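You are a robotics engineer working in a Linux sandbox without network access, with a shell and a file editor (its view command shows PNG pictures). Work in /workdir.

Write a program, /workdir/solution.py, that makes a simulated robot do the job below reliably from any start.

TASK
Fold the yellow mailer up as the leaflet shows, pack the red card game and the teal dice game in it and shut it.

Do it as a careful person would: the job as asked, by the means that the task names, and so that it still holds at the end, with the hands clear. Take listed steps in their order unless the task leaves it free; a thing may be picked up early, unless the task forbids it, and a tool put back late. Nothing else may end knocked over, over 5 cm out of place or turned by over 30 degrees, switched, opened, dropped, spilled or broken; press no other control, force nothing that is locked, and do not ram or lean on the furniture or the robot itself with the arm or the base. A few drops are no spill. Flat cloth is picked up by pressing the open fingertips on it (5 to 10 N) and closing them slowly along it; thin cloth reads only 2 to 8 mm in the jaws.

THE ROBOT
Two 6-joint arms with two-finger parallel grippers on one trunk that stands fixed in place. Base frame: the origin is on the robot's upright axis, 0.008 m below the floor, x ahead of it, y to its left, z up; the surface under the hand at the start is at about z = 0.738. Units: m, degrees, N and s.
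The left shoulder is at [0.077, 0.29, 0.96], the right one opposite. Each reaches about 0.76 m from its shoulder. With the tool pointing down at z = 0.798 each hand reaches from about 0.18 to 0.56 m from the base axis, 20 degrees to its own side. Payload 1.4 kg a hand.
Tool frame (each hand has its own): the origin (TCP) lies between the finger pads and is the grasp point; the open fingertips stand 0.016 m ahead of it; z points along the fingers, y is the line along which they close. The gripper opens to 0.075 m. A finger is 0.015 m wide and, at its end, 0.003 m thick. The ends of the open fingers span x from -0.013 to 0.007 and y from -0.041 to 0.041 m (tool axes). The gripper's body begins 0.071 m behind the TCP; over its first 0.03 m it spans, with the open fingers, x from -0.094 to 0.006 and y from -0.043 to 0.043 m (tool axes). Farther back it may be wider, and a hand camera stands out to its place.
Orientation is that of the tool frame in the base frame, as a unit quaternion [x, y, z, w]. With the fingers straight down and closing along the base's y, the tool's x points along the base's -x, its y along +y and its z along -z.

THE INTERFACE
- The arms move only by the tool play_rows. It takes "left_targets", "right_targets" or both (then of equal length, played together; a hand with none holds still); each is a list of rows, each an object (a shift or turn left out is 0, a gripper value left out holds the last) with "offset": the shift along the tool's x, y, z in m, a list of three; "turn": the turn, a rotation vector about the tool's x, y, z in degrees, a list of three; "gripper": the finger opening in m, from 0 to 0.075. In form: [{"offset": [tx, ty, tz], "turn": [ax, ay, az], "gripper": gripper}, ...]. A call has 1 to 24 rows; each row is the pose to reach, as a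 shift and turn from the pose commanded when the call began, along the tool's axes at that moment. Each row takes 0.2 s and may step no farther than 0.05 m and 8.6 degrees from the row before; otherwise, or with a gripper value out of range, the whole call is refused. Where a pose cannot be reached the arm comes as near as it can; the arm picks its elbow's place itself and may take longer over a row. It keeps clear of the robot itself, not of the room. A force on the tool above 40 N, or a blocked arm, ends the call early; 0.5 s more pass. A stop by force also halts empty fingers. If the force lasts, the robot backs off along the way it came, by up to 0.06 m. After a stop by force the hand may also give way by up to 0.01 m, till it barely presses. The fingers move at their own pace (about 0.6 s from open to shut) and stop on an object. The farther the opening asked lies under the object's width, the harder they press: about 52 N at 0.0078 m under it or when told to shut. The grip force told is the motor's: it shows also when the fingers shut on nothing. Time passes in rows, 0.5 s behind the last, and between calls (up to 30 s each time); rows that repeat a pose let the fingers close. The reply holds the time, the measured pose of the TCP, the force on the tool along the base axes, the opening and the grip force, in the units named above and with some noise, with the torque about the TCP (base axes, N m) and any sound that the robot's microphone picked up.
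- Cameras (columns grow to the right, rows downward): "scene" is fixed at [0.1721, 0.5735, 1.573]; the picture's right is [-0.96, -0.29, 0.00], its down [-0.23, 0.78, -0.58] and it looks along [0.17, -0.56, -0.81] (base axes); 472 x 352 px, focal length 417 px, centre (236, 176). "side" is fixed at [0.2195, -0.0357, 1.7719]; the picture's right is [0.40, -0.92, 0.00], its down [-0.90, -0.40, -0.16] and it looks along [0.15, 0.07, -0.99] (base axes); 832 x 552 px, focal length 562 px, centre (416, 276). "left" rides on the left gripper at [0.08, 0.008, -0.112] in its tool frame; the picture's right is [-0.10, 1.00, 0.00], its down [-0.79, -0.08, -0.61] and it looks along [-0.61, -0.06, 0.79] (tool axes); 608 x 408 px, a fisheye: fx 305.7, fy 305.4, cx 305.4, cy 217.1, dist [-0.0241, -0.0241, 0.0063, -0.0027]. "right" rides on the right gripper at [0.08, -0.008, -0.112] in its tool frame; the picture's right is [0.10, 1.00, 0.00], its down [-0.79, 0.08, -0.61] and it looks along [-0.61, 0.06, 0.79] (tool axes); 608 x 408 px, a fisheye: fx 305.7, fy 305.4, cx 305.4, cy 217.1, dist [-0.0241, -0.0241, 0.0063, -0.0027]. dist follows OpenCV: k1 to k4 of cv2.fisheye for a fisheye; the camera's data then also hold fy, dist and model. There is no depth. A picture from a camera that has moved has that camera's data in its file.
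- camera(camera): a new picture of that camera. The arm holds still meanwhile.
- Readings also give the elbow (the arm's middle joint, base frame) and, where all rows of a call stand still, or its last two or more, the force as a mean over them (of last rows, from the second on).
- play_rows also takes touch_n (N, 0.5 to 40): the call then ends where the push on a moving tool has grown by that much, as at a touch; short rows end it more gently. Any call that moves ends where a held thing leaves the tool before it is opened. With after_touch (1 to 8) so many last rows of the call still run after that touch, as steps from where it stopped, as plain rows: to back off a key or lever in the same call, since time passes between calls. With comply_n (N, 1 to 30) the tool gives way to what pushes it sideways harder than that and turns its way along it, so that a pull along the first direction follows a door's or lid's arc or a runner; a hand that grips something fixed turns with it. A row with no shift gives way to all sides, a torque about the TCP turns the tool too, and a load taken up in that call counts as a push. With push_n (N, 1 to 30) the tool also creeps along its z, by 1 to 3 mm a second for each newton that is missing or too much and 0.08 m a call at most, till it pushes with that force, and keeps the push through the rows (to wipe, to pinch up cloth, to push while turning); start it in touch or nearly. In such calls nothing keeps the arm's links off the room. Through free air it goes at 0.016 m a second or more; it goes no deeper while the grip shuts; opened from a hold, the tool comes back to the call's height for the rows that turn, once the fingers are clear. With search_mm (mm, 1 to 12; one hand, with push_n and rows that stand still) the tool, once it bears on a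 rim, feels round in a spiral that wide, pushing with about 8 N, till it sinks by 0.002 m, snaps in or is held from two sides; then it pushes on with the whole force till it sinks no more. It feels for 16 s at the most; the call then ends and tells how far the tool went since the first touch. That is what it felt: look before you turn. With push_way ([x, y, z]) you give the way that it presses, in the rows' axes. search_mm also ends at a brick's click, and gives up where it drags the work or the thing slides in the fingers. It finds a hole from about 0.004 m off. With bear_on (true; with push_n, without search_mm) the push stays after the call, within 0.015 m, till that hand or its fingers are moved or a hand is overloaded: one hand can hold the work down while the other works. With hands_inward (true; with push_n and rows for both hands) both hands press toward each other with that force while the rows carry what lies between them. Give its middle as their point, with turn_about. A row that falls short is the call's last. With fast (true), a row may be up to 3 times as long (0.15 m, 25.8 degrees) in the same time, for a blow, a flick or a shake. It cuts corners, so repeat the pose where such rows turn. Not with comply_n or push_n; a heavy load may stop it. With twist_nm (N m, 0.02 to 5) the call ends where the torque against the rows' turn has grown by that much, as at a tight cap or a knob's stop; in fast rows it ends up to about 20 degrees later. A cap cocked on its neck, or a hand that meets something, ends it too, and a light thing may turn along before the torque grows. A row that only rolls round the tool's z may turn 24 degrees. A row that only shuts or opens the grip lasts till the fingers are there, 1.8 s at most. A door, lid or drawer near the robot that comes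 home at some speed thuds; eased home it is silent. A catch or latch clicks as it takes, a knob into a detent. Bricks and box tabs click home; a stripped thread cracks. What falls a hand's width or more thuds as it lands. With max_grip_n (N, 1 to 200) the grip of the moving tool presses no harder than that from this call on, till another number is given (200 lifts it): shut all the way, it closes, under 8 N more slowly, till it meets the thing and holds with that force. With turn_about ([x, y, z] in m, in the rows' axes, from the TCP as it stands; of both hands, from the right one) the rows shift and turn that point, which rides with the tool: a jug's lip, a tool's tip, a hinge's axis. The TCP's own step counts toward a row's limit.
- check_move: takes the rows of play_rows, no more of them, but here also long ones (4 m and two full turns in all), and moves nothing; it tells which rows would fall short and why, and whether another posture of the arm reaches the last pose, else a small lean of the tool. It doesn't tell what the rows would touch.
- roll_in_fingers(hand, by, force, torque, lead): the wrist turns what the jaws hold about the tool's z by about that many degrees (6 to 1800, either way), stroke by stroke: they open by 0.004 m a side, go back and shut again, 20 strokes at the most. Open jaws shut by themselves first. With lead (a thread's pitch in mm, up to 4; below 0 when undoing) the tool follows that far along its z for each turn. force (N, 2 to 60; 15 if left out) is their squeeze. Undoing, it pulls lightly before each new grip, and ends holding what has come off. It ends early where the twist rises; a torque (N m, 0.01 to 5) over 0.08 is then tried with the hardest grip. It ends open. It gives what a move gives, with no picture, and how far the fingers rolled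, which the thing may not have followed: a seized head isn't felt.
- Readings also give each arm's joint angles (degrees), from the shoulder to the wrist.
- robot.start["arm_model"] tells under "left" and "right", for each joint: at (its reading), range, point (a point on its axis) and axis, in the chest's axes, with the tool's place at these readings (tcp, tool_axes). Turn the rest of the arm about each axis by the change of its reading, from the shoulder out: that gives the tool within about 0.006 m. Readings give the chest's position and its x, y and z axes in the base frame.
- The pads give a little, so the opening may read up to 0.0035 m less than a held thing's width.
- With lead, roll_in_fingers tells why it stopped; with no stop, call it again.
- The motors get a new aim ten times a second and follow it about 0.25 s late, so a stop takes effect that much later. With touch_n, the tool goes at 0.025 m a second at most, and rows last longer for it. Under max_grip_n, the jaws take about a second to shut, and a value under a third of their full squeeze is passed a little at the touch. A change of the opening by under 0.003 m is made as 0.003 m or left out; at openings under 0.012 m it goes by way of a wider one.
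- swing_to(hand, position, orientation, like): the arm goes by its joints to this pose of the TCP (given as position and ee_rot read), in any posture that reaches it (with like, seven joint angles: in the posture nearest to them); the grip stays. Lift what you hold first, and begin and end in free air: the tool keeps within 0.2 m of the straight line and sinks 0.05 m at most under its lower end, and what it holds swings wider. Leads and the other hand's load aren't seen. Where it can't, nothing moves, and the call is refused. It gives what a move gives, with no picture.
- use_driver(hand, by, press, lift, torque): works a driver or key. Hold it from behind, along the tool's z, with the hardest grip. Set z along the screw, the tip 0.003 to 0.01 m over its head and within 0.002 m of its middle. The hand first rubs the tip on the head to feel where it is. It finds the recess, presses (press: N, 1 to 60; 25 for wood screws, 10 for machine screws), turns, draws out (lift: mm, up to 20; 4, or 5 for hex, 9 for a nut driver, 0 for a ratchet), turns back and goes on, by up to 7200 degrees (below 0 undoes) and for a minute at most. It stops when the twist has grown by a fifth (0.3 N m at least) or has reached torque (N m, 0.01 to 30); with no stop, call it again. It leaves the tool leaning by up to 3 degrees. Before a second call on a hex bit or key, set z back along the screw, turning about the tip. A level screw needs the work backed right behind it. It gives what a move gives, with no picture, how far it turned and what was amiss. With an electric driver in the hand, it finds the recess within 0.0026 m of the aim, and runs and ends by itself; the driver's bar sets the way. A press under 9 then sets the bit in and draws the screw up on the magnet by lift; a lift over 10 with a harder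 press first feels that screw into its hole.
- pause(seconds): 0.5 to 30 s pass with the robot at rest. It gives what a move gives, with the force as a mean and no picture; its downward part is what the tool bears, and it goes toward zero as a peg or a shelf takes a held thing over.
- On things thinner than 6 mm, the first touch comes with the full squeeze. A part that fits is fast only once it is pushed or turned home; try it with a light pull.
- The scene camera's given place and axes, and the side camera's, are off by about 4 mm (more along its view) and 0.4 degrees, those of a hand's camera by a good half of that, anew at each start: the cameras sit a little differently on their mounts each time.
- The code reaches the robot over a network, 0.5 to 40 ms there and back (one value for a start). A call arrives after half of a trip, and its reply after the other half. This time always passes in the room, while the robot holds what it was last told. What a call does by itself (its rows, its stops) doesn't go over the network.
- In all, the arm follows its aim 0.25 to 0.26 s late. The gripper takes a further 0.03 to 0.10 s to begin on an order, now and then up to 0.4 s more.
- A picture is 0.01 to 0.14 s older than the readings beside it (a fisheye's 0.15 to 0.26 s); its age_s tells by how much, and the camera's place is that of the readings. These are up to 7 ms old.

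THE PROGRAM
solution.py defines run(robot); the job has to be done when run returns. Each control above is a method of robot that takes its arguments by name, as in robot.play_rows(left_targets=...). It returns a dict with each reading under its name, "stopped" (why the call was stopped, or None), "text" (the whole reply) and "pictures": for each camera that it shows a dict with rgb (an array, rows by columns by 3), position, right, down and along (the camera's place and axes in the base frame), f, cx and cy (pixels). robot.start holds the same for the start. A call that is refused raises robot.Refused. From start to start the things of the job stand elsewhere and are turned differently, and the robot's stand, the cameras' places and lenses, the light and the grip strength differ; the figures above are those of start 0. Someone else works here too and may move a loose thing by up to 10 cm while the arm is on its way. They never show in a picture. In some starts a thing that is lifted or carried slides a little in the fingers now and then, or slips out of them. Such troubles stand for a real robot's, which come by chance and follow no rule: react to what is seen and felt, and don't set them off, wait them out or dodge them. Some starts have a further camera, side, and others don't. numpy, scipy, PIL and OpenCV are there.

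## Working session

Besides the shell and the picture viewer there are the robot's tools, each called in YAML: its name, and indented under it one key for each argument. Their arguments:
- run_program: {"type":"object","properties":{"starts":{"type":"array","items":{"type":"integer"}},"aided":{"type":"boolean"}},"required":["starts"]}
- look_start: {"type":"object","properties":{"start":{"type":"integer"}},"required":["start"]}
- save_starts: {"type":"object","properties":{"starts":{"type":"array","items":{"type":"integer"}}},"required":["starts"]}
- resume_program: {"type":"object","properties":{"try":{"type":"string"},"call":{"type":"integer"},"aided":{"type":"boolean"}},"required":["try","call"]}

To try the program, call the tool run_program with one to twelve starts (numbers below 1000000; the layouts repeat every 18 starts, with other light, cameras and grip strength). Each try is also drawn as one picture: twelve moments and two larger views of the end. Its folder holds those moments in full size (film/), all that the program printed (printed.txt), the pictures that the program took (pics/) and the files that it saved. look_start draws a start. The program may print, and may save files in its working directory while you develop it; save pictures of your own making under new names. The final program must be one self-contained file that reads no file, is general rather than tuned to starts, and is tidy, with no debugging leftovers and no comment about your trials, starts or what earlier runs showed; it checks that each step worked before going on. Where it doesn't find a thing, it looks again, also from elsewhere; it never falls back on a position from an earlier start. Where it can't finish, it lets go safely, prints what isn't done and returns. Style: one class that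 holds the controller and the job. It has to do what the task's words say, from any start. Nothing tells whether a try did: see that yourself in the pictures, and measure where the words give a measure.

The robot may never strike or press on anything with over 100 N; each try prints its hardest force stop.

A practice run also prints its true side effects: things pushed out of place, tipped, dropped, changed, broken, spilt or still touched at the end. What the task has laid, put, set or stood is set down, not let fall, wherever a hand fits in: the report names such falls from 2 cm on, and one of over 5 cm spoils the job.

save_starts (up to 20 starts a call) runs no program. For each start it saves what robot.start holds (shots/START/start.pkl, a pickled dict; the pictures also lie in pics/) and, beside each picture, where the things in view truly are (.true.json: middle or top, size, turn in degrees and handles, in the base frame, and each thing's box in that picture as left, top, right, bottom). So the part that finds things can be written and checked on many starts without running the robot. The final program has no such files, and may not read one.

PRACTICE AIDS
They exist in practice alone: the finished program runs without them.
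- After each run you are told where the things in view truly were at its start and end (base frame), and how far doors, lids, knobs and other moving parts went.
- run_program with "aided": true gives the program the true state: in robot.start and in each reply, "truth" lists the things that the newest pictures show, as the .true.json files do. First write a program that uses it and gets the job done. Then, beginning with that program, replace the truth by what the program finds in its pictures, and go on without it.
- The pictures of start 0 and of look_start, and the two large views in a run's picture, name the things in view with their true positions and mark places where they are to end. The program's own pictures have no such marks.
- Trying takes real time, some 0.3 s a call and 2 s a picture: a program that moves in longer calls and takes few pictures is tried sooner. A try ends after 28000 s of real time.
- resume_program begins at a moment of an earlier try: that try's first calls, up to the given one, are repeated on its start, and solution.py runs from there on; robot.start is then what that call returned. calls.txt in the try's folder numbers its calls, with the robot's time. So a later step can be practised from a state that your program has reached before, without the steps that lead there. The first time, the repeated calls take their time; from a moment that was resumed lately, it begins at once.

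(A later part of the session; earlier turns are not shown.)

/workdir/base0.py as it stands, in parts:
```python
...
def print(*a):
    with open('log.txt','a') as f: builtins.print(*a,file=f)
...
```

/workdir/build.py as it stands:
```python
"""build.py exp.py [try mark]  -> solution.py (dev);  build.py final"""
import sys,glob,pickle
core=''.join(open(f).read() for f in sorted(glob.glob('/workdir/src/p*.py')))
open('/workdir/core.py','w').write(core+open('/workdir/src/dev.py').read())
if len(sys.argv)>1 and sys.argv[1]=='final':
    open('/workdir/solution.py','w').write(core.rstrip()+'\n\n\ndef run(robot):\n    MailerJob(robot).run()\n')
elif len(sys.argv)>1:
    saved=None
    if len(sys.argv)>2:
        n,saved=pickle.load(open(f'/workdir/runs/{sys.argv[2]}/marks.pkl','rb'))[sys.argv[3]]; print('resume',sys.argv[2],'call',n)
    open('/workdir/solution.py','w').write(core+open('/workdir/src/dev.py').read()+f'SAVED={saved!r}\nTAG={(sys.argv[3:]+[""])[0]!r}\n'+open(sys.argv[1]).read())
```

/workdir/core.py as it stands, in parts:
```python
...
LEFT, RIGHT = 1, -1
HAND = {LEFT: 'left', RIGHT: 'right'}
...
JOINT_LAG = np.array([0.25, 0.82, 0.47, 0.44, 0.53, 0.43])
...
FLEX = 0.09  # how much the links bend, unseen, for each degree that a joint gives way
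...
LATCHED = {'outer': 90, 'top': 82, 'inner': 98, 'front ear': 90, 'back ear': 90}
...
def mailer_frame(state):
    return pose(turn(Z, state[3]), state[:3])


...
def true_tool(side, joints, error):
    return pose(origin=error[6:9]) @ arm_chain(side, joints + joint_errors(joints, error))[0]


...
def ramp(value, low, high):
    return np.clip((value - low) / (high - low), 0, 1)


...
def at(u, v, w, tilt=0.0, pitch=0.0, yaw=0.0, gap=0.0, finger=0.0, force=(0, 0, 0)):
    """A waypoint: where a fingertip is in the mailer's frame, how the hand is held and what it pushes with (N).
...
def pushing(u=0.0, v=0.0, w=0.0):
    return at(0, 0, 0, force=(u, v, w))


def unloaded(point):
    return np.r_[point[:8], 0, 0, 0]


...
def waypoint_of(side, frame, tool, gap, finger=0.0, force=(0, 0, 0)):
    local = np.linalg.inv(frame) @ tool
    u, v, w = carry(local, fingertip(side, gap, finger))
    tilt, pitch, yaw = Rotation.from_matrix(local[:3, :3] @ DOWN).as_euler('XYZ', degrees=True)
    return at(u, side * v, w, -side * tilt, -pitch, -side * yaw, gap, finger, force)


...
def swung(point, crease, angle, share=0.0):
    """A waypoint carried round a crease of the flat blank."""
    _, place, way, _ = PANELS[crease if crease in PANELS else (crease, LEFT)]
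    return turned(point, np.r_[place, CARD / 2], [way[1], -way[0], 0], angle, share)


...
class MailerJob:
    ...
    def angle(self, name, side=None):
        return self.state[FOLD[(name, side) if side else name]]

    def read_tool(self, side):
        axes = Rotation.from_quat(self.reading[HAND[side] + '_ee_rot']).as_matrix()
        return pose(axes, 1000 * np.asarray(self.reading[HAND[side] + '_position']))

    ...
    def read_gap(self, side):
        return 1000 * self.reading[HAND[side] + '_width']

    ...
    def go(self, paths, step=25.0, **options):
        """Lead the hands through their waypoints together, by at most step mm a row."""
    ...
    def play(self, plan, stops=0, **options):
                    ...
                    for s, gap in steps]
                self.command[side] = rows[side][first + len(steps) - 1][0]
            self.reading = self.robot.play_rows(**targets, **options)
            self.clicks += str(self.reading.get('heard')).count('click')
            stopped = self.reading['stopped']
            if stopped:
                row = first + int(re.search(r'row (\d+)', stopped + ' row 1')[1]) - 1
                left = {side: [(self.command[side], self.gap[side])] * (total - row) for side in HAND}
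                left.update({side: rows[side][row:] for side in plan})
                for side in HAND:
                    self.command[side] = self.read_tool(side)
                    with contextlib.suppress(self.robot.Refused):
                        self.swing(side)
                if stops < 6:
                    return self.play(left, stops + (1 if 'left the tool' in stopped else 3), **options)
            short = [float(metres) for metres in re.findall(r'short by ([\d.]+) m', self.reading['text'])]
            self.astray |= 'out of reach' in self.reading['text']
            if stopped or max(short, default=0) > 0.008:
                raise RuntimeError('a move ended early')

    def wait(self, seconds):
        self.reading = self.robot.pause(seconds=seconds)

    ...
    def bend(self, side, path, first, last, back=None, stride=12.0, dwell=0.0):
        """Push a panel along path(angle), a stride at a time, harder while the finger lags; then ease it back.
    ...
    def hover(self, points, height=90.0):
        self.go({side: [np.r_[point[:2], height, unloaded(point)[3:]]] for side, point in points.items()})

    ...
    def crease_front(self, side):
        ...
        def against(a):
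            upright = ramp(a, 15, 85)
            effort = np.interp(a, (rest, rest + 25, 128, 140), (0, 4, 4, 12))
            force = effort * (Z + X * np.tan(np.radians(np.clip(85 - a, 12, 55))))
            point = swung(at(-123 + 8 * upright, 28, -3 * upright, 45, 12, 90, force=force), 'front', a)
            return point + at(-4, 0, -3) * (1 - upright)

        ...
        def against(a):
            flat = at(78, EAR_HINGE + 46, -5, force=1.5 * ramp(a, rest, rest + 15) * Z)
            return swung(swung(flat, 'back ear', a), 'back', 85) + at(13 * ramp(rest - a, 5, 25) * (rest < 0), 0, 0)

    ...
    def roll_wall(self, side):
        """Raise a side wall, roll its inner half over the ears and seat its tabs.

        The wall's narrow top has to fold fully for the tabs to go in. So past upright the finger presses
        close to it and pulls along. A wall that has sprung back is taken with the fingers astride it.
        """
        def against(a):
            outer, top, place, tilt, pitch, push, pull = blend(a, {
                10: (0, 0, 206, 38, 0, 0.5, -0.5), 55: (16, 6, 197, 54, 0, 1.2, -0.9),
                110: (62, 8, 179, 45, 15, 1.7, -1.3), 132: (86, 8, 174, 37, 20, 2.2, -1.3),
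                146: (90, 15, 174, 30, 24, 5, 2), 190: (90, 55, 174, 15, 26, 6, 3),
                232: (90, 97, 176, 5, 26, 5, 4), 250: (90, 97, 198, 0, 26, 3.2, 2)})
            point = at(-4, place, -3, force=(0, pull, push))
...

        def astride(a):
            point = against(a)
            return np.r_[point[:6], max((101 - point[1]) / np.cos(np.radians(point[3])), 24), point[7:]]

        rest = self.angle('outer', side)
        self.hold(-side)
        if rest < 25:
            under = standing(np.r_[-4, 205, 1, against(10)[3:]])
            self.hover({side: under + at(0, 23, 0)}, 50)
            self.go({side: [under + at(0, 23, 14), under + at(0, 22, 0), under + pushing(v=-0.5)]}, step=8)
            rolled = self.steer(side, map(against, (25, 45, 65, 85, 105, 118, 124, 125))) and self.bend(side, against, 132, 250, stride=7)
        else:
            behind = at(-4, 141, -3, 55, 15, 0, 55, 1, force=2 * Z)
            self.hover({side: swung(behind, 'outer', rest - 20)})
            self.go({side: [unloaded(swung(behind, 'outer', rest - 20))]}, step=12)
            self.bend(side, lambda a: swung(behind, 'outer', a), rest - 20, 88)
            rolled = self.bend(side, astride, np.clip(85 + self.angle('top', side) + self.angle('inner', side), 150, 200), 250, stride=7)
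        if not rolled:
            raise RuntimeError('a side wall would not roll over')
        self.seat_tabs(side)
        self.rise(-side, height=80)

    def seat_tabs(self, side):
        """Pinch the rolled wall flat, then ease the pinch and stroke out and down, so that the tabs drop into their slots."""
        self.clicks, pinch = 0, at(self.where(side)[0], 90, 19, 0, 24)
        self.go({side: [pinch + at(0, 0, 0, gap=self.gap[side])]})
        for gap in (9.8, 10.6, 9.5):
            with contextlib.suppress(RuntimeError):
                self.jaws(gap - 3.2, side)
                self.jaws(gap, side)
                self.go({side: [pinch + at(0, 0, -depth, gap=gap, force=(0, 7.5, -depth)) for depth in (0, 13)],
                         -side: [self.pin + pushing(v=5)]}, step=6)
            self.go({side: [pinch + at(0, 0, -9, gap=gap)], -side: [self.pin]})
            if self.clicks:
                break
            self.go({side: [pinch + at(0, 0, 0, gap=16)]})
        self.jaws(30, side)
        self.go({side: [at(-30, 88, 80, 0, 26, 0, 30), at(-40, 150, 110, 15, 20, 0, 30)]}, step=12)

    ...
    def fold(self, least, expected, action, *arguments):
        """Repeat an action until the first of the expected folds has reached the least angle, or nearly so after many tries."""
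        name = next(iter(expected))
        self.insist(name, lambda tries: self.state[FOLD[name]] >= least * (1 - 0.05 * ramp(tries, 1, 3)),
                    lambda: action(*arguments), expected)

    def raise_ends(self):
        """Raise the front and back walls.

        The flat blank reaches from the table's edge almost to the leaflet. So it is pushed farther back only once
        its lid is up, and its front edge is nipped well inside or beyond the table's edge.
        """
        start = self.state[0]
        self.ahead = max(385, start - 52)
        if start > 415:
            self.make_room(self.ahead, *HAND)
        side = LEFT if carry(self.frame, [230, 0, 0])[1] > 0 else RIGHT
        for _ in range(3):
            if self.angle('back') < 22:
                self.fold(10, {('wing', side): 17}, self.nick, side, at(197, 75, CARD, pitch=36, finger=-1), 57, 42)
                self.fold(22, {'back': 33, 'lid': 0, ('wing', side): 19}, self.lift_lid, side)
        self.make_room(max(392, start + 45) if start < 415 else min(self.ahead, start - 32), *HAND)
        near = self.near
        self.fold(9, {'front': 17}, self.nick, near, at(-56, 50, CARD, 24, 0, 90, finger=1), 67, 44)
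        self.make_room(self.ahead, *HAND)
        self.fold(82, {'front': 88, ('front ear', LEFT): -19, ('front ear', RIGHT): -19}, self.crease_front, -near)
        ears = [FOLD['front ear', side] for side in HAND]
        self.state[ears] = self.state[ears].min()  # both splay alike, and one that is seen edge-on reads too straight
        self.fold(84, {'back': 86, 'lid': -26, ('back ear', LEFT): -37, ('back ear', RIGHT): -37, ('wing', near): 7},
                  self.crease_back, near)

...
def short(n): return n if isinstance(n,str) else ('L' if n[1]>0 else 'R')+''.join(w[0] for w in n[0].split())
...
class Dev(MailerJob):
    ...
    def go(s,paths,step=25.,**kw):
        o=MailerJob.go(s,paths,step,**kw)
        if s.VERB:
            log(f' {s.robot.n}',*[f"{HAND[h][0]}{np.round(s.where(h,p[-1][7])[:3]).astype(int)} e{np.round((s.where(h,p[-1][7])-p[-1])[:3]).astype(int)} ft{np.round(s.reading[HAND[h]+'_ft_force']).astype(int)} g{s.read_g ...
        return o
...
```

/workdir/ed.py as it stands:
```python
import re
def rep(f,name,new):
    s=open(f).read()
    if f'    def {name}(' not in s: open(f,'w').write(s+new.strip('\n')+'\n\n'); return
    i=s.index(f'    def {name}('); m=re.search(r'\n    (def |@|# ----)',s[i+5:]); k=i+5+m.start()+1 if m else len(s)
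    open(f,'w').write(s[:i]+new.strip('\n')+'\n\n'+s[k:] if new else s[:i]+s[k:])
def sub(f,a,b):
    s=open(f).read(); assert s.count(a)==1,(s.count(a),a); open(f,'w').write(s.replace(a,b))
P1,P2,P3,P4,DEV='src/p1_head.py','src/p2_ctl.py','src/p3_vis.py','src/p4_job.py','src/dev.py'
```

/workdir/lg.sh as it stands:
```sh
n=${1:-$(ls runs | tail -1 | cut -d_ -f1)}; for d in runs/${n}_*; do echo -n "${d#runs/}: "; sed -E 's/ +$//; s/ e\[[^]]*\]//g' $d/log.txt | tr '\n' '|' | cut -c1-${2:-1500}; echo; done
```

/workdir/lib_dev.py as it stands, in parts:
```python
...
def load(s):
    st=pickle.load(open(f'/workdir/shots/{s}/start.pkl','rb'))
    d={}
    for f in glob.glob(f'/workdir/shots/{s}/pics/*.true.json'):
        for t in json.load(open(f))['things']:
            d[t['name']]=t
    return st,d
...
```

```bash
cd /workdir && cat > tg.py <<'E'
"""tg.py runprefix tag keys cond [finger]: one line per run with rows of that step where cond holds (w,e,F,A,g)"""
from core import *
import sys,glob
I=lambda x:' '.join('%d'%round(v) for v in np.atleast_1d(x))
tag,keys,cond=sys.argv[2],sys.argv[3].split(','),sys.argv[4]; fing=float(sys.argv[5]) if len(sys.argv)>5 else 0
for r in sorted(glob.glob(f'runs/{sys.argv[1]}*')):
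    M=pickle.load(open(f'{r}/marks.pkl','rb')); T=pickle.load(open(f'{r}/trace.pkl','rb'))
    for k in M:
        if not re.fullmatch(tag,k): continue
        d=pickle.loads(zlib.decompress(base64.b64decode(M[k][1]))); Fr=mailer_frame(d['state']); o=[]; A={}
        for t in T:
            if t['tag']!=k: continue
            h=t['h']; g=t['gap']; give=t['rows'][-1]-t['q']-t['head']*JOINT_LAG; F=t['force']; A.update({short(a):b for a,b in t['truth'].items()}); A.update({a[1:]:b for a,b in list(A.items()) if a[0]==k[0]})
            w=waypoint_of(h,Fr,true_tool(h,t['q']-FLEX*give,d['error'][h]),g,fing); e=w-waypoint_of(h,Fr,true_tool(h,t['aim'],d['error'][h]),g,fing); own=h=={'L':1,'R':-1}.get(k[0])
            try: ok=eval(cond)
            except KeyError: ok=0
            if ok: o.append(f"{I(w[:3])} e{I(e[:3])} F{I(F)} {I([A.get(q,-99) for q in keys])}")
        print(r[5:].replace('start',''),k,I(d['state'][[0,1]]),'|'.join(o))
E
python tg.py '07[67]' front88 front "A['front']>125 and w[0]<10"
```

```text
076_10 front88 385 -15 -34 33 35 e-1 5 -7 F5 0 -7 136|-32 31 30 e-8 3 -4 F5 0 -12 144|-35 31 27 e-10 3 -7 F6 0 -13 146
076_2 front88 398 -17 -37 26 43 e-2 -2 -1 F4 0 -4 130|-32 29 35 e-3 1 -3 F7 0 -11 142|-37 28 29 e-12 0 -4 F5 0 -12 145|-36 28 29 e-12 0 -5 F6 0 -13 146|-36 28 28 e-12 0 -5 F6 0 -14 147|-36 28 28 e-11 0 -6 F7 0 -14 147|-36 28 28 e-11 0 -6 F8 0 -15 148|-36 28 28 e-11 0 -6 F8 0 -15 148
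076_5 front88 397 -26 -37 23 48 e0 -5 3 F2 0 -3 127|-31 27 38 e-1 -1 -2 F5 0 -8 139|-33 26 33 e-9 -2 -1 F4 0 -11 144|-35 26 31 e-11 -2 -3 F5 0 -12 144|-35 26 30 e-10 -2 -4 F5 0 -12 146|-34 26 30 e-10 -2 -4 F6 0 -13 146|-34 26 29 e-10 -2 -4 F6 0 -13 147|-34 26 29 e-10 -2 -4 F6 0 -13 147|-34 26 29 e-10 -2 -4 F7 0 -14 147|-34 26 29 e-10 -2 -5 F8 0 -15 148|-34 25 29 e-9 -3 -5 F8 0 -15 149
076_6 front88 401 -74 -36 27 39 e-2 -1 -4 F5 0 -6 135|-31 26 36 e-5 -2 1 F6 0 -12 143|-34 25 32 e-10 -3 -2 F6 0 -13 146|-34 25 31 e-10 -3 -2 F6 0 -13 147|-34 25 31 e-10 -3 -3 F6 0 -13 147|-34 25 31 e-10 -3 -3 F7 0 -14 148|-34 25 30 e-9 -3 -4 F7 0 -15 149|-33 25 29 e-9 -3 -4 F8 0 -15 151|-33 25 29 e-8 -3 -5 F8 0 -15 152
076_7 front88 382 -1 -32 30 39 e1 2 -3 F5 0 -6 134|-33 30 31 e-9 2 -3 F5 0 -12 143|-33 30 30 e-9 2 -4 F5 0 -12 144|-33 30 30 e-9 2 -4 F5 0 -12 144|-33 30 29 e-9 2 -5 F6 0 -13 145|-32 30 28 e-8 2 -5 F6 0 -13 146
076_8 front88 381 1 -40 30 40 e-3 2 -5 F4 0 -4 128|-36 35 32 e-7 7 -6 F7 0 -11 140|-53 37 18 e-29 9 -15 F6 0 -13 140
077_18 front88 386 18 -34 25 43 e1 -3 -1 F3 0 -4 131|-31 28 34 e-4 0 -2 F6 0 -11 142|-35 26 31 e-11 -2 -3 F5 0 -12 143|-35 26 30 e-11 -2 -3 F5 0 -12 144|-34 26 30 e-10 -2 -4 F6 0 -13 144|-34 26 30 e-10 -2 -4 F6 0 -13 145|-34 26 30 e-10 -2 -4 F7 0 -14 146|-34 26 29 e-9 -2 -5 F8 0 -15 147|-34 26 29 e-9 -2 -5 F8 0 -15 147|-34 26 29 e-9 -2 -5 F8 0 -15 147|-34 26 29 e-9 -2 -5 F8 0 -15 147|-34 26 29 e-9 -2 -5 F8 0 -15 147|-34 26 29 e-9 -2 -5 F8 0 -15 147|-34 26 29 e-9 -2 -5 F8 0 -15 147
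077_29 front88 394 48 -41 28 41 e-5 0 -4 F4 0 -4 126|-35 29 35 e-4 1 -5 F6 0 -9 138|-32 28 34 e-7 0 0 F6 0 -13 144|-32 28 32 e-8 0 -2 F6 0 -13 146|-32 28 31 e-7 0 -3 F6 0 -13 147|-32 28 31 e-7 0 -3 F6 0 -14 147|-32 28 31 e-7 0 -3 F7 0 -14 148|-31 28 30 e-7 0 -4 F7 0 -14 148
077_30 front88 416 -77 -36 30 39 e-2 2 -4 F4 0 -5 135|-31 29 35 e-5 1 -1 F6 0 -12 144|-35 27 31 e-11 -1 -2 F5 0 -12 146|-35 28 31 e-10 0 -3 F6 0 -13 147|-35 28 30 e-10 0 -3 F6 0 -14 148|-34 28 30 e-10 0 -3 F7 0 -14 148|-34 27 30 e-10 -1 -4 F7 0 -15 149|-34 27 29 e-9 -1 -4 F8 0 -15 150|-34 27 29 e-9 -1 -5 F8 0 -15 152|-33 27 27 e-9 -1 -6 F8 0 -15 154
077_31 front88 388 -63 -36 34 36 e-3 6 -6 F5 0 -6 137|-45 31 25 e-20 3 -9 F6 0 -12 143
077_33 front88 390 -80 -36 29 38 e-4 1 -4 F4 0 -6 136|-45 29 28 e-19 1 -8 F5 0 -11 140
077_34 front88 386 -2 -39 27 43 e-3 -1 -1 F3 0 -4 127|-37 33 31 e-8 5 -8 F6 0 -10 139|-35 32 30 e-11 4 -4 F5 0 -12 143|-38 31 26 e-14 3 -7 F5 0 -12 144|-38 31 26 e-14 3 -8 F6 0 -13 145|-38 31 26 e-14 3 -8 F6 0 -13 145|-38 31 26 e-14 3 -8 F7 0 -14 146|-38 31 25 e-13 3 -8 F8 0 -15 146|-37 32 25 e-13 3 -9 F8 0 -15 147
077_35 front88 387 -93 -41 27 44 e-4 -1 -2 F3 0 -3 128|-36 29 38 e-5 1 -3 F5 0 -7 137|-34 28 35 e-8 0 -1 F6 0 -12 143|-35 28 33 e-11 0 -1 F5 0 -12 146|-35 28 31 e-11 0 -2 F6 0 -13 147|-34 28 31 e-10 0 -3 F6 0 -14 148|-34 28 30 e-10 0 -3 F7 0 -14 150|-33 28 29 e-9 0 -5 F7 0 -15 152|-32 28 26 e-7 0 -7 F7 0 -15 157
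```

```bash
cd /workdir && cat > /tmp/a.py <<'E'
from ed import *
sub(P4,"np.clip(85 - a, 12, 55)","np.interp(a, (30, 73, 125, 138), (55, 12, 12, 3))")
sub(P4,"self.fold(82, {'front'","self.fold(85, {'front'")
sub(P4,"""        def astride(a):
            point = against(a)
            return np.r_[point[:6], max((101 - point[1]) / np.cos(np.radians(point[3])), 24), point[7:]]

""","""        def behind(a, tilt=55, gap=50):
            return swung(at(-4, 141, -3, tilt, 18, 0, gap, 1, 3 * ramp(a, rest - 10, 90) * Z), 'outer', a)

""")
sub(P4,"""            behind = at(-4, 141, -3, 55, 15, 0, 55, 1, force=2 * Z)
            self.hover({side: swung(behind, 'outer', rest - 20)})
            self.go({side: [unloaded(swung(behind, 'outer', rest - 20))]}, step=12)
            self.bend(side, lambda a: swung(behind, 'outer', a), rest - 20, 88)
            rolled = self.bend(side, astride, np.clip(85 + self.angle('top', side) + self.angle('inner', side), 150, 200), 250, stride=7)
""","""            self.hover({side: behind(rest - 20)})
            self.go({side: [behind(rest - 20)]}, step=12)
            self.bend(side, behind, rest - 20, 92)
            self.go({side: [behind(92, 55, 27), behind(92, 36, 27)]}, step=8)
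            curl = np.clip(80 + self.angle('top', side) + self.angle('inner', side), 140, 185)
            rolled = self.bend(side, against, curl, 250, stride=7)
""")
sub(P4,"A wall that has sprung back is taken with the fingers astride it.","A wall that has sprung back is first set upright by the other finger.")
sub(P4,"for gap in (9.8, 10.6, 9.5):","for gap, out in ((9.8, 7.5), (10.6, 10), (11, 12)):")
sub(P4,"force=(0, 7.5, -depth)","force=(0, out, -depth)")
sub(P4,"self.pin + pushing(v=5)","self.pin + pushing(v=out - 2.5)")
E
PYTHONPATH=. python /tmp/a.py; cat > e15.py <<'E'
def experiment(j):
    Dev.LIMIT=1
    j.fold(80, {(name, LEFT): LATCHED[name] for name in ('outer', 'top', 'inner')}, j.roll_wall, LEFT)
E
python build.py e15.py 077_start33 "Lo90'"
```

```text
resume 077_start33 call 355
```

resume_program:
  try: "077_start33"
  call: 355
  aided: true

```text
start 33: the program ran to its end; ended at 610 s after 41 calls; force stops 0; side effects: none; picture: runs/078_start33/film.png
truly, at the start (base frame, m): yellow mailer middle [0.302, -0.163, 0.731], turned -89.0 degrees; red card game middle [0.454, 0.216, 0.741], turned -172.0 degrees; yellow mailer inside top [0.306, -0.163, 0.733], turned -89.0 degrees; teal dice game middle [0.364, -0.436, 0.742], turned 93.0 degrees; yellow mailer right outer wall middle [0.303, -0.286, 0.731], turned to 0.0 degrees (shut 90.0, open 0.0); yellow mailer right wall top middle [0.303, -0.319, 0.731], turned to 0.0 degrees (shut 90.0, open 0.0); yellow mailer right inner wall middle [0.304, -0.351, 0.731], turned to 0.0 degrees (shut 90.0, open 0.0); yellow mailer right back ear middle [0.395, -0.281, 0.731], turned to 0.0 degrees (shut 90.0, open 0.0); yellow mailer right front ear middle [0.211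, -0.283, 0.731], turned to 0.0 degrees (shut 90.0, open 0.0); yellow mailer back wall middle [0.396, -0.162, 0.731], turned to -0.0 degrees (shut 90.0, open 0.0); yellow mailer front wall middle [0.209, -0.164, 0.731], turned to 0.0 degrees (shut 90.0, open 0.0); yellow mailer right lid wing middle [0.49, -0.265, 0.731], turned to 0.0 degrees (shut 90.0, open 0.0); yellow mailer lid middle [0.487, -0.162, 0.731], turned to -0.0 degrees (shut 90.0, open 0.0); yellow mailer left outer wall middle [0.301, -0.04, 0.731], turned to 0.0 degrees (shut 90.0, open 0.0); yellow mailer left back ear middle [0.393, -0.044, 0.731], turned to 0.0 degrees (shut 90.0, open 0.0); yellow mailer left front ear middle [0.209, -0.046, 0.731], turned to -0.0 degrees (shut 90.0, open 0.0)
truly, at the end (base frame, m): yellow mailer middle [0.397, -0.069, 0.731], turned -95.0 degrees; red card game middle [0.454, 0.216, 0.741], turned -172.0 degrees; yellow mailer inside top [0.401, -0.069, 0.733], turned -95.0 degrees; teal dice game middle [0.364, -0.436, 0.742], turned 93.0 degrees; yellow mailer right lid wing middle [0.488, -0.181, 0.845], turned to 11.8 degrees (shut 90.0, open 0.0); yellow mailer right front ear middle [0.318, -0.18, 0.759], turned to -0.6 degrees (shut 90.0, open 0.0); yellow mailer left inner wall middle [0.407, 0.033, 0.794], turned to 67.7 degrees (shut 90.0, open 0.0); yellow mailer left wall top middle [0.409, 0.061, 0.781], turned to 40.7 degrees (shut 90.0, open 0.0); yellow mailer left lid wing middle [0.511, 0.025, 0.843], turned to 0.0 degrees (shut 90.0, open 0.0); yellow mailer lid middle [0.501, -0.079, 0.841], turned to -30.2 degrees (shut 90.0, open 0.0); yellow mailer front wall middle [0.329, -0.062, 0.76], turned to 82.0 degrees (shut 90.0, open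 0.0); yellow mailer right outer wall middle [0.385, -0.191, 0.731], turned to 0.3 degrees (shut 90.0, open 0.0); yellow mailer left front ear middle [0.366, 0.027, 0.763], turned to 84.6 degrees (shut 90.0, open 0.0); yellow mailer left outer wall middle [0.407, 0.043, 0.754], turned to 51.6 degrees (shut 90.0, open 0.0); yellow mailer right wall top middle [0.382, -0.224, 0.731], turned to -1.3 degrees (shut 90.0, open 0.0); yellow mailer right inner wall middle [0.379, -0.255, 0.74], turned to 17.6 degrees (shut 90.0, open 0.0)
truly, parts that move: yellow mailer right outer wall turns from 90 (shut) to 0 (open) degrees: 0 at the start, -0.1 to 0.3 on the way, 0.3 at the end; yellow mailer right wall top turns from 90 (shut) to 0 (open) degrees: 0 at the start, -1.6 to 0.4 on the way, -1.3 at the end; yellow mailer right inner wall turns from 90 (shut) to 0 (open) degrees: 0 at the start, -0.3 to 46.6 on the way, 17.6 at the end; yellow mailer right back ear turns from 90 (shut) to 0 (open) degrees: 0 at the start, -78.1 to 0.1 on the way, -39.6 at the end; yellow mailer right front ear turns from 90 (shut) to 0 (open) degrees: 0 at the start, -10.7 to 0 on the way, -0.6 at the end; yellow mailer back wall turns from 90 (shut) to 0 (open) degrees: -0 at the start, -0 to 159.8 on the way, 85.5 at the end; yellow mailer front wall turns from 90 (shut) to 0 (open) degrees: 0 at the start, 0 to 139.9 on the way, 82 at the end; yellow mailer right lid wing turns from 90 (shut) to 0 (open) degrees: 0 at the start, 0 to 55.1 on the way, 11.8 at the end
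```

```bash
cd /workdir && python tr.py 078_start33 360 390 -1 1 | cut -c1-130
```

```text
Lo90 [391.9 -75.6 730.7  -6.5]
360 l -2 107 131 55 18 0 e 2 0 0 F 0 0 0 g50 M=397 -69 731 -6 0
361 l -2 108 64 55 18 0 e 2 0 0 F 0 0 0 g50 Li=69 lid=-30
362 l -3 99 73 55 18 0 e 1 -2 -1 F 0 0 0 g50 Li=67
363 l -4 88 82 56 18 0 e 0 -3 0 F 0 -1 1 g50 Lo=58
364 l -4 72 89 55 18 0 e 0 -5 0 F 0 -2 0 g50 Lo=78 Lfe=87 Lbe=88
365 l -4 64 89 55 18 0 e 0 -4 -1 F 0 -2 0 g50 Lo=89 Lfe=89
366 l -8 70 63 36 17 0 e -4 -5 -2 F 0 -3 0 g27 Lt=43 Li=72 Lbe=90
367 l -12 67 51 12 25 1 e -8 -5 -10 F 0 -1 -7 g30 Lt=49 Li=92 Lo=87
368 l -15 78 33 3 23 0 e -11 6 -12 F 0 2 -5 g30 Lo=90 Li=109 Lt=63
369 l -10 75 22 0 25 0 e -6 5 -5 F 0 2 -1 g30
370 l -9 65 23 2 24 0 e 1 -10 4 F 0 0 0 g30 Li=99
371 l -10 81 22 0 24 0 e 1 -5 3 F 0 0 0 g8 Li=115 Lt=65
372 l -9 80 23 0 25 0 e 1 -5 4 F 0 0 0 g10 Li=113
373 l -13 80 9 1 23 0 e -2 -4 3 F 0 8 -13 g10 Lt=68
374 l -12 80 9 1 24 0 e -2 -5 -1 F 0 0 0 g10
375 l -13 76 14 1 24 1 e -2 -6 -5 F 0 0 0 g16 Li=109 Lt=65
376 l -13 81 14 0 24 0 e -2 -5 -5 F 0 0 0 g9 Li=113
377 l -13 80 15 1 24 0 e -2 -5 -4 F 0 0 0 g11
378 l -14 80 9 1 23 0 e -4 -4 3 F 0 10 -13 g12 Lt=67
379 l -13 80 9 1 23 0 e -2 -5 -1 F 0 0 0 g11 Li=112
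380 l -13 74 12 1 23 0 e -3 -8 -7 F 0 0 0 g16 Li=108 Lt=65
381 l -13 81 12 1 23 0 e -3 -5 -7 F 0 0 0 g9 Li=113 Lt=67
382 l -13 79 12 1 23 0 e -3 -5 -7 F 0 0 0 g11
383 l -14 79 10 2 23 0 e -3 -5 4 F 0 12 -13 g12
384 l -14 79 9 1 23 0 e -3 -6 -1 F 0 0 0 g11 Li=112
385 l -13 74 15 1 24 0 e -2 -8 -4 F 0 0 0 g16 Li=108 Lt=64
386 l -12 67 18 2 24 0 e -1 -8 -1 F 0 0 0 g30 Li=102 Lt=62
387 l -38 134 113 15 20 0 e 2 -1 -1 F 0 0 0 g30 Lt=41 Li=68 Lfe=85 Lo=52 Lbe=85
389 l -122 123 219 28 18 59 e -1 -1 -3 F 0 0 0 g75 Rw=12 tuck=0 Ri=18
```

```bash
cd /workdir && cat > /tmp/a.py <<'E'
from ed import *
sub(P4,"""            self.go({side: [behind(92, 55, 27), behind(92, 36, 27)]}, step=8)
            curl = np.clip(80 + self.angle('top', side) + self.angle('inner', side), 140, 185)
            rolled = self.bend(side, against, curl, 250, stride=7)
""","""            top = at(-4, 81, 64, 66, 12, 0, 34, -1, -4 * Y)
            self.go({side: [top + at(0, 0, 14), top, top + at(0, 0, -3, force=-24 * Z)]}, step=8)
            self.wait(2)
            self.go({side: [top, behind(92, 36, 27)]}, step=8)
            rolled = self.bend(side, against, 190, 250, stride=7)
""")
sub(P4,"A wall that has sprung back is first set upright by the other finger.","A wall that has sprung back is set upright and has its top pressed down.")
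E
PYTHONPATH=. python /tmp/a.py; python build.py e15.py 077_start33 "Lo90'"
```

```text
resume 077_start33 call 355
```

resume_program:
  try: "077_start33"
  call: 355
  aided: true

```text
start 33: the program ran to its end; ended at 617 s after 43 calls; force stops 0; side effects: none; picture: runs/079_start33/film.png
truly, at the start (base frame, m): yellow mailer middle [0.302, -0.163, 0.731], turned -89.0 degrees; red card game middle [0.454, 0.216, 0.741], turned -172.0 degrees; yellow mailer inside top [0.306, -0.163, 0.733], turned -89.0 degrees; teal dice game middle [0.364, -0.436, 0.742], turned 93.0 degrees; yellow mailer right outer wall middle [0.303, -0.286, 0.731], turned to 0.0 degrees (shut 90.0, open 0.0); yellow mailer right wall top middle [0.303, -0.319, 0.731], turned to 0.0 degrees (shut 90.0, open 0.0); yellow mailer right inner wall middle [0.304, -0.351, 0.731], turned to 0.0 degrees (shut 90.0, open 0.0); yellow mailer right back ear middle [0.395, -0.281, 0.731], turned to 0.0 degrees (shut 90.0, open 0.0); yellow mailer right front ear middle [0.211, -0.283, 0.731], turned to 0.0 degrees (shut 90.0, open 0.0); yellow mailer back wall middle [0.396, -0.162, 0.731], turned to -0.0 degrees (shut 90.0, open 0.0); yellow mailer front wall middle [0.209, -0.164, 0.731], turned to 0.0 degrees (shut 90.0, open 0.0); yellow mailer right lid wing middle [0.49, -0.265, 0.731], turned to 0.0 degrees (shut 90.0, open 0.0); yellow mailer lid middle [0.487, -0.162, 0.731], turned to -0.0 degrees (shut 90.0, open 0.0); yellow mailer left outer wall middle [0.301, -0.04, 0.731], turned to 0.0 degrees (shut 90.0, open 0.0); yellow mailer left back ear middle [0.393, -0.044, 0.731], turned to 0.0 degrees (shut 90.0, open 0.0); yellow mailer left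 front ear middle [0.209, -0.046, 0.731], turned to -0.0 degrees (shut 90.0, open 0.0)
truly, at the end (base frame, m): yellow mailer middle [0.397, -0.068, 0.731], turned -96.0 degrees; red card game middle [0.454, 0.216, 0.741], turned -172.0 degrees; yellow mailer inside top [0.401, -0.069, 0.733], turned -96.0 degrees; teal dice game middle [0.364, -0.436, 0.742], turned 93.0 degrees; yellow mailer right lid wing middle [0.488, -0.181, 0.845], turned to 11.8 degrees (shut 90.0, open 0.0); yellow mailer right front ear middle [0.318, -0.18, 0.759], turned to -0.6 degrees (shut 90.0, open 0.0); yellow mailer left inner wall middle [0.407, 0.033, 0.794], turned to 67.3 degrees (shut 90.0, open 0.0); yellow mailer left wall top middle [0.409, 0.061, 0.781], turned to 41.3 degrees (shut 90.0, open 0.0); yellow mailer left lid wing middle [0.512, 0.025, 0.843], turned to 0.0 degrees (shut 90.0, open 0.0); yellow mailer lid middle [0.501, -0.078, 0.841], turned to -30.2 degrees (shut 90.0, open 0.0); yellow mailer front wall middle [0.329, -0.062, 0.76], turned to 82.0 degrees (shut 90.0, open 0.0); yellow mailer right outer wall middle [0.385, -0.191, 0.731], turned to 0.2 degrees (shut 90.0, open 0.0); yellow mailer left front ear middle [0.366, 0.028, 0.763], turned to 84.6 degrees (shut 90.0, open 0.0); yellow mailer left outer wall middle [0.408, 0.043, 0.754], turned to 51.8 degrees (shut 90.0, open 0.0); yellow mailer right wall top middle [0.382, -0.224, 0.731], turned to -1.3 degrees (shut 90.0, open 0.0); yellow mailer right inner wall middle [0.379, -0.255, 0.74], turned to 17.6 degrees (shut 90.0, open 0.0)
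truly, parts that move: yellow mailer right outer wall turns from 90 (shut) to 0 (open) degrees: 0 at the start, 0 to 0.3 on the way, 0.2 at the end; yellow mailer right wall top turns from 90 (shut) to 0 (open) degrees: 0 at the start, -1.3 to 0 on the way, -1.3 at the end; yellow mailer right inner wall turns from 90 (shut) to 0 (open) degrees: 0 at the start, 0 to 17.6 on the way, 17.6 at the end; yellow mailer right back ear turns from 90 (shut) to 0 (open) degrees: 0 at the start, -39.7 to 0 on the way, -39.6 at the end; yellow mailer right front ear turns from 90 (shut) to 0 (open) degrees: 0 at the start, -0.6 to 0 on the way, -0.6 at the end; yellow mailer back wall turns from 90 (shut) to 0 (open) degrees: -0 at the start, -0 to 86.3 on the way, 85.5 at the end; yellow mailer front wall turns from 90 (shut) to 0 (open) degrees: 0 at the start, 0 to 83.4 on the way, 82 at the end; yellow mailer right lid wing turns from 90 (shut) to 0 (open) degrees: 0 at the start, 0 to 11.8 on the way, 11.8 at the end
```

```bash
cd /workdir && python tr.py 079_start33 365 382 -1 1 | cut -c1-130; ./lg.sh 079 300
```

```text
Lo90 [391.9 -75.6 730.7  -6.5]
365 l -5 64 89 55 18 0 e -1 -3 -1 F 0 -2 0 g50 M=397 -69 731 -6 0
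366 l -10 75 61 66 11 0 e -6 -5 -1 F 0 -4 -24 g37 Lt=69 Li=69 lid=-30
368 l -7 70 63 37 17 1 e -3 -5 -2 F 0 -3 0 g26 Lt=44 Li=71 Lo=90
369 l -10 68 51 11 25 1 e -6 -4 -8 F 0 0 -7 g30 Lt=51 Li=92 Lo=87 front=83
370 l -15 81 33 3 23 0 e -11 8 -12 F 0 2 -5 g30 Lo=90 Li=111 Lt=66
371 l -12 77 21 -1 24 0 e -8 7 -7 F 0 2 -1 g30 Li=109
372 l -11 66 24 2 25 1 e 1 -9 5 F 0 0 0 g30 Li=99 Lt=63
373 l -11 81 23 1 25 0 e 1 -5 4 F 0 0 0 g9 Li=114 Lt=66
374 l -10 81 23 1 25 0 e 2 -4 4 F 0 0 0 g9
375 l -13 80 9 2 24 0 e -1 -5 3 F 0 8 -13 g10 Li=111 Lt=69
376 l -12 80 9 1 24 0 e 0 -5 -1 F 0 0 0 g9
377 l -13 75 15 1 24 1 e -1 -7 -4 F 0 0 0 g16 Li=108 Lt=65
378 l -13 81 15 1 24 0 e -1 -5 -4 F 0 0 0 g9 Li=113 Lt=67
379 l -13 80 15 1 24 0 e -1 -5 -4 F 0 0 0 g10
380 l -15 80 9 2 23 0 e -3 -5 3 F 0 10 -13 g11
381 l -14 80 9 1 23 0 e -2 -5 -1 F 0 0 0 g10
382 l -15 74 16 1 24 0 e -3 -8 -3 F 0 0 0 g16 Li=108 Lt=65
079_start33: 398 Lo=52 Lt=53/41! Li=56/67! ag0.90x4|EXC SystemError('halt Lo90') ['experiment:1563', 'fold:1387', 'insist:1530', 'insist:1377', 'attempt:582', 'act:1525']|END t 617.2 calls 398 front=82 lid=-30 Lo=52 Lt=41 Li=67 Lfe=85 Rt=-1 Ri=18 Rfe=-1 Rw=12 M[397 -68 731] -6 red[454 216 741] -172 teal[364 -436
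```

```bash
cd /workdir && python tg.py '077' '[LR]o90' o,t,i "own and 185<A['o']+A['t']+A['i']<245 and g>25 and w[0]>-20 and F[2]<-1" -1 | cut -c1-260; python - <<'E'
import pickle,glob
for r in sorted(glob.glob('runs/07[4-7]*')):
    T=pickle.load(open(r+'/trace.pkl','rb'))
    for k,h in(('Lo90',1),('Ro90',-1)):
        A={}; f=b=None; mt=0
        for x in T:
            if x['tag']==k and f is None: f,b=A.get('front'),A.get('back')
            A.update(x['truth'])
            if x['tag']==k and x['gap']>25 and x['h']==h and x['force'][2]<-1: mt=max(mt,A.get(('top',h),0))
        if f: print(f'{f:.0f}/{b:.0f}:{mt:.0f}',end=' ')
E
```

```text
077_18 Ro90 390 15 -4 72 66 e0 -1 -2 F0 -2 -6 90 56 49|-5 69 54 e-1 -1 -5 F0 0 -6 85 78 50|-5 73 43 e-1 0 -5 F0 2 -5 88 92 59
077_18 Lo90 392 14 -4 71 63 e0 -1 -2 F0 -2 -7 90 70 44|-6 69 55 e-2 -1 -2 F0 0 -7 86 82 47|-5 73 44 e-1 0 -4 F0 2 -6 89 98 52
077_29 Ro90 399 41 -5 71 64 e-1 -2 -2 F0 -2 -6 90 60 54|-7 69 55 e-3 -2 -2 F0 0 -6 85 75 55|-6 73 46 e-2 1 -3 F0 2 -5 88 85 66
077_29 Lo90 395 6 -4 71 64 e0 -1 -2 F0 -2 -6 90 56 53|-3 69 55 e1 -2 -2 F0 0 -6 83 71 54|-3 71 49 e1 -1 0 F0 2 -5 86 68 72|-3 74 40 e1 3 -3 F0 2 -5 88 82 73
077_30 Lo90 418 -77 -4 72 67 e0 0 0 F0 -2 -6 90 62 47|-8 68 54 e-4 -3 -6 F0 -1 -6 86 81 50
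077_30 Ro90 407 0 -5 74 66 e-1 1 -2 F0 -2 -6 90 63 43|-7 69 55 e-3 -2 -5 F0 0 -6 86 84 44|-6 73 43 e-2 1 -5 F0 2 -5 89 98 53
077_31 Lo90 388 -76 -5 70 67 e-1 -4 -3 F0 -3 -6 90 59 44|-7 66 54 e-3 -5 -5 F0 0 -6 86 76 52
077_31 Ro90 395 -6 -5 69 65 e-1 -4 -1 F0 -2 -6 90 59 50|-7 67 55 e-3 -5 -2 F0 0 -6 84 70 58|-6 70 45 e-2 -4 -4 F0 2 -6 88 74 76
077_33 Lo90 391 -77 -4 70 68 e0 -3 1 F0 -2 -6 90 53 49|-6 65 58 e-2 -6 -3 F0 -1 -6 86 71 53|-6 69 49 e-2 -3 -2 F0 1 -6 88 76 69
077_34 Lo90 388 -4 -3 75 68 e1 2 0 F0 -2 -6 90 46 50|-6 71 57 e-2 0 -5 F0 -1 -6 84 72 50|-6 71 49 e-2 -1 -2 F0 1 -6 86 69 69
077_34 Ro90 388 -2 -5 72 67 e-1 -1 0 F0 -2 -6 90 57 49|-7 69 58 e-3 -3 -2 F0 -1 -6 83 74 50|-7 69 50 e-3 -3 -2 F0 1 -6 87 77 64
077_35 Lo90 390 -96 -5 76 69 e-1 2 -1 F0 -3 -6 90 56 44|-7 68 58 e-3 -4 -6 F0 -1 -7 84 76 48|-6 72 44 e-2 0 -7 F0 1 -6 88 89 63
077_35 Ro90 383 -3 -6 68 63 e-2 -5 -4 F0 -2 -6 90 62 50|-8 68 51 e-4 -3 -5 F0 0 -6 86 81 54
89/88:98 88/90:98 88/88:98 86/90:91 84/81:60 88/90:98 89/89:98 86/90:98 88/88:98 86/86:98 89/88:98 87/82:77 88/89:98 86/90:98 86/89:97 88/88:87 89/89:94 89/88:98 90/90:96 89/89:96 93/89:90 91/88:94 89/88:98 87/90:98 89/88:93 84/90:95 89/88:98 88/89:98 90/88:91 90/90:97 92/90:98 89/89:98 84/89:93 89/88:86 82/89:76 88/90:92 89/89:98 92/89:98 88/89:98 
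```

```bash
cd /workdir && cat > /tmp/a.py <<'E'
from ed import *
sub(P4,"""            top = at(-4, 81, 64, 66, 12, 0, 34, -1, -4 * Y)
            self.go({side: [top + at(0, 0, 14), top, top + at(0, 0, -3, force=-24 * Z)]}, step=8)
            self.wait(2)
            self.go({side: [top, behind(92, 36, 27)]}, step=8)
            rolled = self.bend(side, against, 190, 250, stride=7)
""","""            self.go({side: [behind(92, 55, 27), behind(92, 36, 27)]}, step=8)
            curl = np.clip(80 + self.angle('top', side) + self.angle('inner', side), 140, 185)
            rolled = self.bend(side, against, curl, 250, stride=7)
""")
sub(P4,"A wall that has sprung back is set upright and has its top pressed down.","A wall that has sprung back is first set upright by the other finger.")
sub(P4,"for gap, out in ((9.8, 7.5), (10.6, 10), (11, 12)):","for gap in (9.8, 10.6, 9.5):")
sub(P4,"force=(0, out, -depth)","force=(0, 7.5, -depth)")
sub(P4,"self.pin + pushing(v=out - 2.5)","self.pin + pushing(v=5)")
sub(P4,"self.fold(84, {'back'","self.fold(85, {'back'")
E
PYTHONPATH=. python /tmp/a.py; python build.py; grep -n "STOP" runs/077_start29/log.txt | tr '\n' ' '; python tr.py 077_start29 572 606 -1 1 | cut -c1-120
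```

```text
18:STOP 423 r force 28:STOP 579 l left the 29:STOP 583 l left the 30:STOP 586 l left the 31:STOP 589 l left the 32:STOP 592 l left the 33:STOP 595 l left the 34:STOP 598 l left the 35:STOP 601 l left the 37:STOP 606 l left the lid90 [389.6   2.8 726.1   3.6]
572 l -26 -39 162 33 20 90 e 4 -1 3 F 0 1 0 g58 M=381 5 729 4 0
573 l -41 -39 147 30 15 90 e 2 -1 2 F 0 1 -1 g58 lid=35
574 l -51 -39 133 29 11 90 e 1 -1 3 F 0 1 -1 g58 lid=42
575 l -60 -37 118 26 6 90 e 1 1 5 F 0 1 -1 g58 lid=47
576 l -57 -35 111 25 4 90 e 1 3 4 F 1 1 -2 g54 tuck=94 lid=52
577 l -53 -36 101 24 7 90 e 0 2 -3 F 1 1 -3 g50 tuck=105 lid=57
578 l -50 -35 95 24 12 90 e -1 3 -5 F 2 0 -3 g46 tuck=114 lid=60
582 l -49 -35 91 25 16 90 e -3 3 -5 F 2 0 -3 g42 tuck=120 lid=62
582 l -49 -35 91 25 16 90 e -3 3 -5 F 2 0 -3 g42
603 l -46 -36 89 25 23 91 e 1 2 2 F 3 0 -2 g41 tuck=124 lid=61
603 l -46 -36 89 25 23 91 e 1 2 2 F 3 0 -2 g41
603 l -46 -36 89 25 23 91 e 1 2 2 F 3 0 -2 g41
603 l -46 -36 89 25 23 91 e 1 2 2 F 3 0 -2 g41
603 l -46 -36 89 25 23 91 e 1 2 2 F 3 0 -2 g41
603 l -46 -36 89 25 23 91 e 1 2 2 F 3 0 -2 g41
603 l -46 -36 89 25 23 91 e 1 2 2 F 3 0 -2 g41
604 l -46 -36 90 25 23 91 e -1 0 1 F 0 0 0 g41
605 l -47 -37 90 26 23 91 e -1 -1 1 F 0 0 0 g41
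```

```bash
cd /workdir && grep -E "^ *(579|580|581|582|583|586|589|606)\b" runs/077_start29/calls.txt | cut -c1-420; cat runs/07[4-7]*/log.txt | grep -c "left the"; for d in runs/07[67]*; do echo -n "$(grep "left the" $d/log.txt | cut -d' ' -f2 | tr '\n' ',') "; done
```

```text
579 914.0 s play_rows
580 914.7 s swing_to
581 915.4 s swing_to
582 917.1 s play_rows
583 918.4 s play_rows
586 922.0 s play_rows
589 925.5 s play_rows
606 944.1 s play_rows
35
 339,436, 387,663,   344,615, 319,417, 579,583,586,589,592,595,598,601,606, 384,518, 648,  330,425,456,  
```

```bash
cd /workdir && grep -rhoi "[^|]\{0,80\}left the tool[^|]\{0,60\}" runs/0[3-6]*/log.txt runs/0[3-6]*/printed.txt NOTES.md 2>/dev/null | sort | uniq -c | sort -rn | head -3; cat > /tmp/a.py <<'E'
from ed import *
sub(P2,"""                left.update({side: rows[side][row:] for side in plan})
                for side in HAND:
                    self.command[side] = self.read_tool(side)
""","""                left.update({side: rows[side][row:] for side in plan})
                for side in HAND:
                    if stops and f'({HAND[side]}' in stopped:  # jaws that are opening may lose touch with the card
                        left[side] = [(tool, max(gap, self.read_gap(side) + 3.2)) for tool, gap in left[side]]
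                    self.command[side] = self.read_tool(side)
""")
E
PYTHONPATH=. python /tmp/a.py; cat > e15.py <<'E'
def experiment(j):
    Dev.LIMIT=1
    j.fold(80, {'lid': 90, 'tuck': 90}, j.shut_lid, j.near)
E
python build.py e15.py 077_start29 lid90
```

```text
      1 - run 045: 'held thing left the tool' stop fires when both fingers touch LIGHTLY in a moving cal
      1   STOP 516 row 2 (right hand): the held thing left the tool; the comma [0.5, -0.1, 0.2] [2.2, 2.4, 1.3]
      1   STOP 421 row 4 (left hand): the held thing left the tool; the comman [0.2, 0.7, 1.0] [0.5, 0.5, 1.8]
resume 077_start29 call 560
```

resume_program:
  try: "077_start29"
  call: 560
  aided: true

```text
start 29: the program ran to its end; ended at 946 s after 43 calls; force stops 1, the hardest at 40 N; side effects: none; picture: runs/080_start29/film.png
truly, at the start (base frame, m): yellow mailer middle [0.329, 0.039, 0.729], turned -86.0 degrees; red card game middle [0.442, 0.376, 0.739], turned -137.0 degrees; yellow mailer inside top [0.333, 0.04, 0.731], turned -86.0 degrees; teal dice game middle [0.388, -0.253, 0.74], turned -73.0 degrees; yellow mailer right wall top middle [0.34, -0.116, 0.729], turned to 0.0 degrees (shut 90.0, open 0.0); yellow mailer right outer wall middle [0.337, -0.083, 0.729], turned to 0.0 degrees (shut 90.0, open 0.0); yellow mailer right inner wall middle [0.342, -0.148, 0.729], turned to 0.0 degrees (shut 90.0, open 0.0); yellow mailer right front ear middle [0.245, -0.085, 0.729], turned to -0.0 degrees (shut 90.0, open 0.0); yellow mailer right back ear middle [0.429, -0.073, 0.729], turned to 0.0 degrees (shut 90.0, open 0.0); yellow mailer front wall middle [0.236, 0.033, 0.729], turned to 0.0 degrees (shut 90.0, open 0.0); yellow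 mailer left outer wall middle [0.321, 0.162, 0.729], turned to 0.0 degrees (shut 90.0, open 0.0); yellow mailer left wall top middle [0.319, 0.195, 0.729], turned to 0.0 degrees (shut 90.0, open 0.0); yellow mailer left front ear middle [0.229, 0.151, 0.729], turned to -0.0 degrees (shut 90.0, open 0.0); yellow mailer left inner wall middle [0.316, 0.227, 0.729], turned to 0.0 degrees (shut 90.0, open 0.0); yellow mailer back wall middle [0.423, 0.046, 0.729], turned to -0.0 degrees (shut 90.0, open 0.0); yellow mailer left back ear middle [0.413, 0.164, 0.729], turned to 0.0 degrees (shut 90.0, open 0.0)
truly, at the end (base frame, m): yellow mailer middle [0.382, 0.006, 0.729], turned -86.0 degrees; red card game middle [0.383, 0.037, 0.742], turned -176.0 degrees; yellow mailer inside top [0.386, 0.006, 0.731], turned -86.0 degrees; teal dice game middle [0.387, -0.028, 0.743], turned 5.0 degrees; yellow mailer right wall top middle [0.388, -0.084, 0.789], turned to 81.3 degrees (shut 90.0, open 0.0); yellow mailer left wall top middle [0.375, 0.096, 0.789], turned to 79.5 degrees (shut 90.0, open 0.0); yellow mailer left front ear middle [0.34, 0.093, 0.758], turned to 89.6 degrees (shut 90.0, open 0.0); yellow mailer right lid wing middle [0.387, -0.076, 0.764], turned to 89.3 degrees (shut 90.0, open 0.0); yellow mailer left lid wing middle [0.376, 0.088, 0.764], turned to 89.0 degrees (shut 90.0, open 0.0); yellow mailer right outer wall middle [0.388, -0.087, 0.759], turned to 89.6 degrees (shut 90.0, open 0.0); yellow mailer right inner wall middle [0.388, -0.08, 0.76], turned to 97.9 degrees (shut 90.0, open 0.0); yellow mailer left outer wall middle [0.375, 0.099, 0.759], turned to 89.6 degrees (shut 90.0, open 0.0); yellow mailer left inner wall middle [0.375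, 0.092, 0.76], turned to 99.6 degrees (shut 90.0, open 0.0); yellow mailer right front ear middle [0.352, -0.087, 0.758], turned to 89.6 degrees (shut 90.0, open 0.0); yellow mailer lid middle [0.382, 0.006, 0.786], turned to 91.2 degrees (shut 90.0, open 0.0); yellow mailer left back ear middle [0.41, 0.098, 0.757], turned to 89.6 degrees (shut 90.0, open 0.0)
truly, parts that move: yellow mailer right wall top turns from 90 (shut) to 0 (open) degrees: 0 at the start, -1.5 to 96.8 on the way, 81.3 at the end; yellow mailer right outer wall turns from 90 (shut) to 0 (open) degrees: 0 at the start, -0.1 to 90.4 on the way, 89.6 at the end; yellow mailer right inner wall turns from 90 (shut) to 0 (open) degrees: 0 at the start, 0 to 107.7 on the way, 97.9 at the end; yellow mailer right front ear turns from 90 (shut) to 0 (open) degrees: -0 at the start, -47.6 to 171.7 on the way, 89.6 at the end; yellow mailer right back ear turns from 90 (shut) to 0 (open) degrees: 0 at the start, -78.8 to 166.1 on the way, 89.6 at the end; yellow mailer front wall turns from 90 (shut) to 0 (open) degrees: 0 at the start, 0 to 151.8 on the way, 89.3 at the end; yellow mailer left outer wall turns from 90 (shut) to 0 (open) degrees: 0 at the start, -0.3 to 90.4 on the way, 89.6 at the end; yellow mailer left wall top turns from 90 (shut) to 0 (open) degrees: 0 at the start, -1 to 91.4 on the way, 79.5 at the end
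```

```bash
cd /workdir && ./lg.sh 080 300; python tr.py 077_start34 445 462 0 1 | cut -c1-130
```

```text
080_start29: STOP 582 l left the|STOP 586 l left the|STOP 589 l left the|603 lid=86/91!|END t 946.2 calls 603 lid=91 Lw=89 Rw=89 M[382 6 729] 4 red[383 37 742] -176 teal[387 -28 743] 5|

red [389.6  -1.  733.4  -1.1]
447 l -29 352 92 -28 1 -88 e 1 1 0 F 0 0 0 g75 M=399 -4 733 -1 0
450 l -32 352 39 -28 1 -88 e -4 1 -1 F 0 0 0 g75
451 l -33 352 37 -28 1 -87 e -5 1 -3 F 0 0 0 g75
452 l -26 351 42 -28 1 -88 e 2 0 2 F 0 0 0 g75
453 l -27 352 41 -28 1 -88 e 1 1 1 F 0 0 0 g75
454 l -27 353 5 -28 1 -88 e 1 1 0 F 0 0 0 g75
455 l -26 352 4 -28 1 -88 e 2 1 -1 F 0 0 0 g52 red=382 343 743 86 0
459 l -27 351 82 -28 1 -88 e 1 0 -1 F 0 0 0 g0 red=377 343 743 86 0
459 l -27 351 82 -28 1 -88 e 1 0 -1 F 0 0 0 g0
460 l -24 351 82 -28 1 -88 e 3 0 0 F 0 0 0 g0
461 l -23 351 82 -28 1 -88 e 4 0 0 F 0 0 0 g20
462 l -30 318 142 -28 2 -88 e -1 -1 -2 F 0 0 0 g20
```

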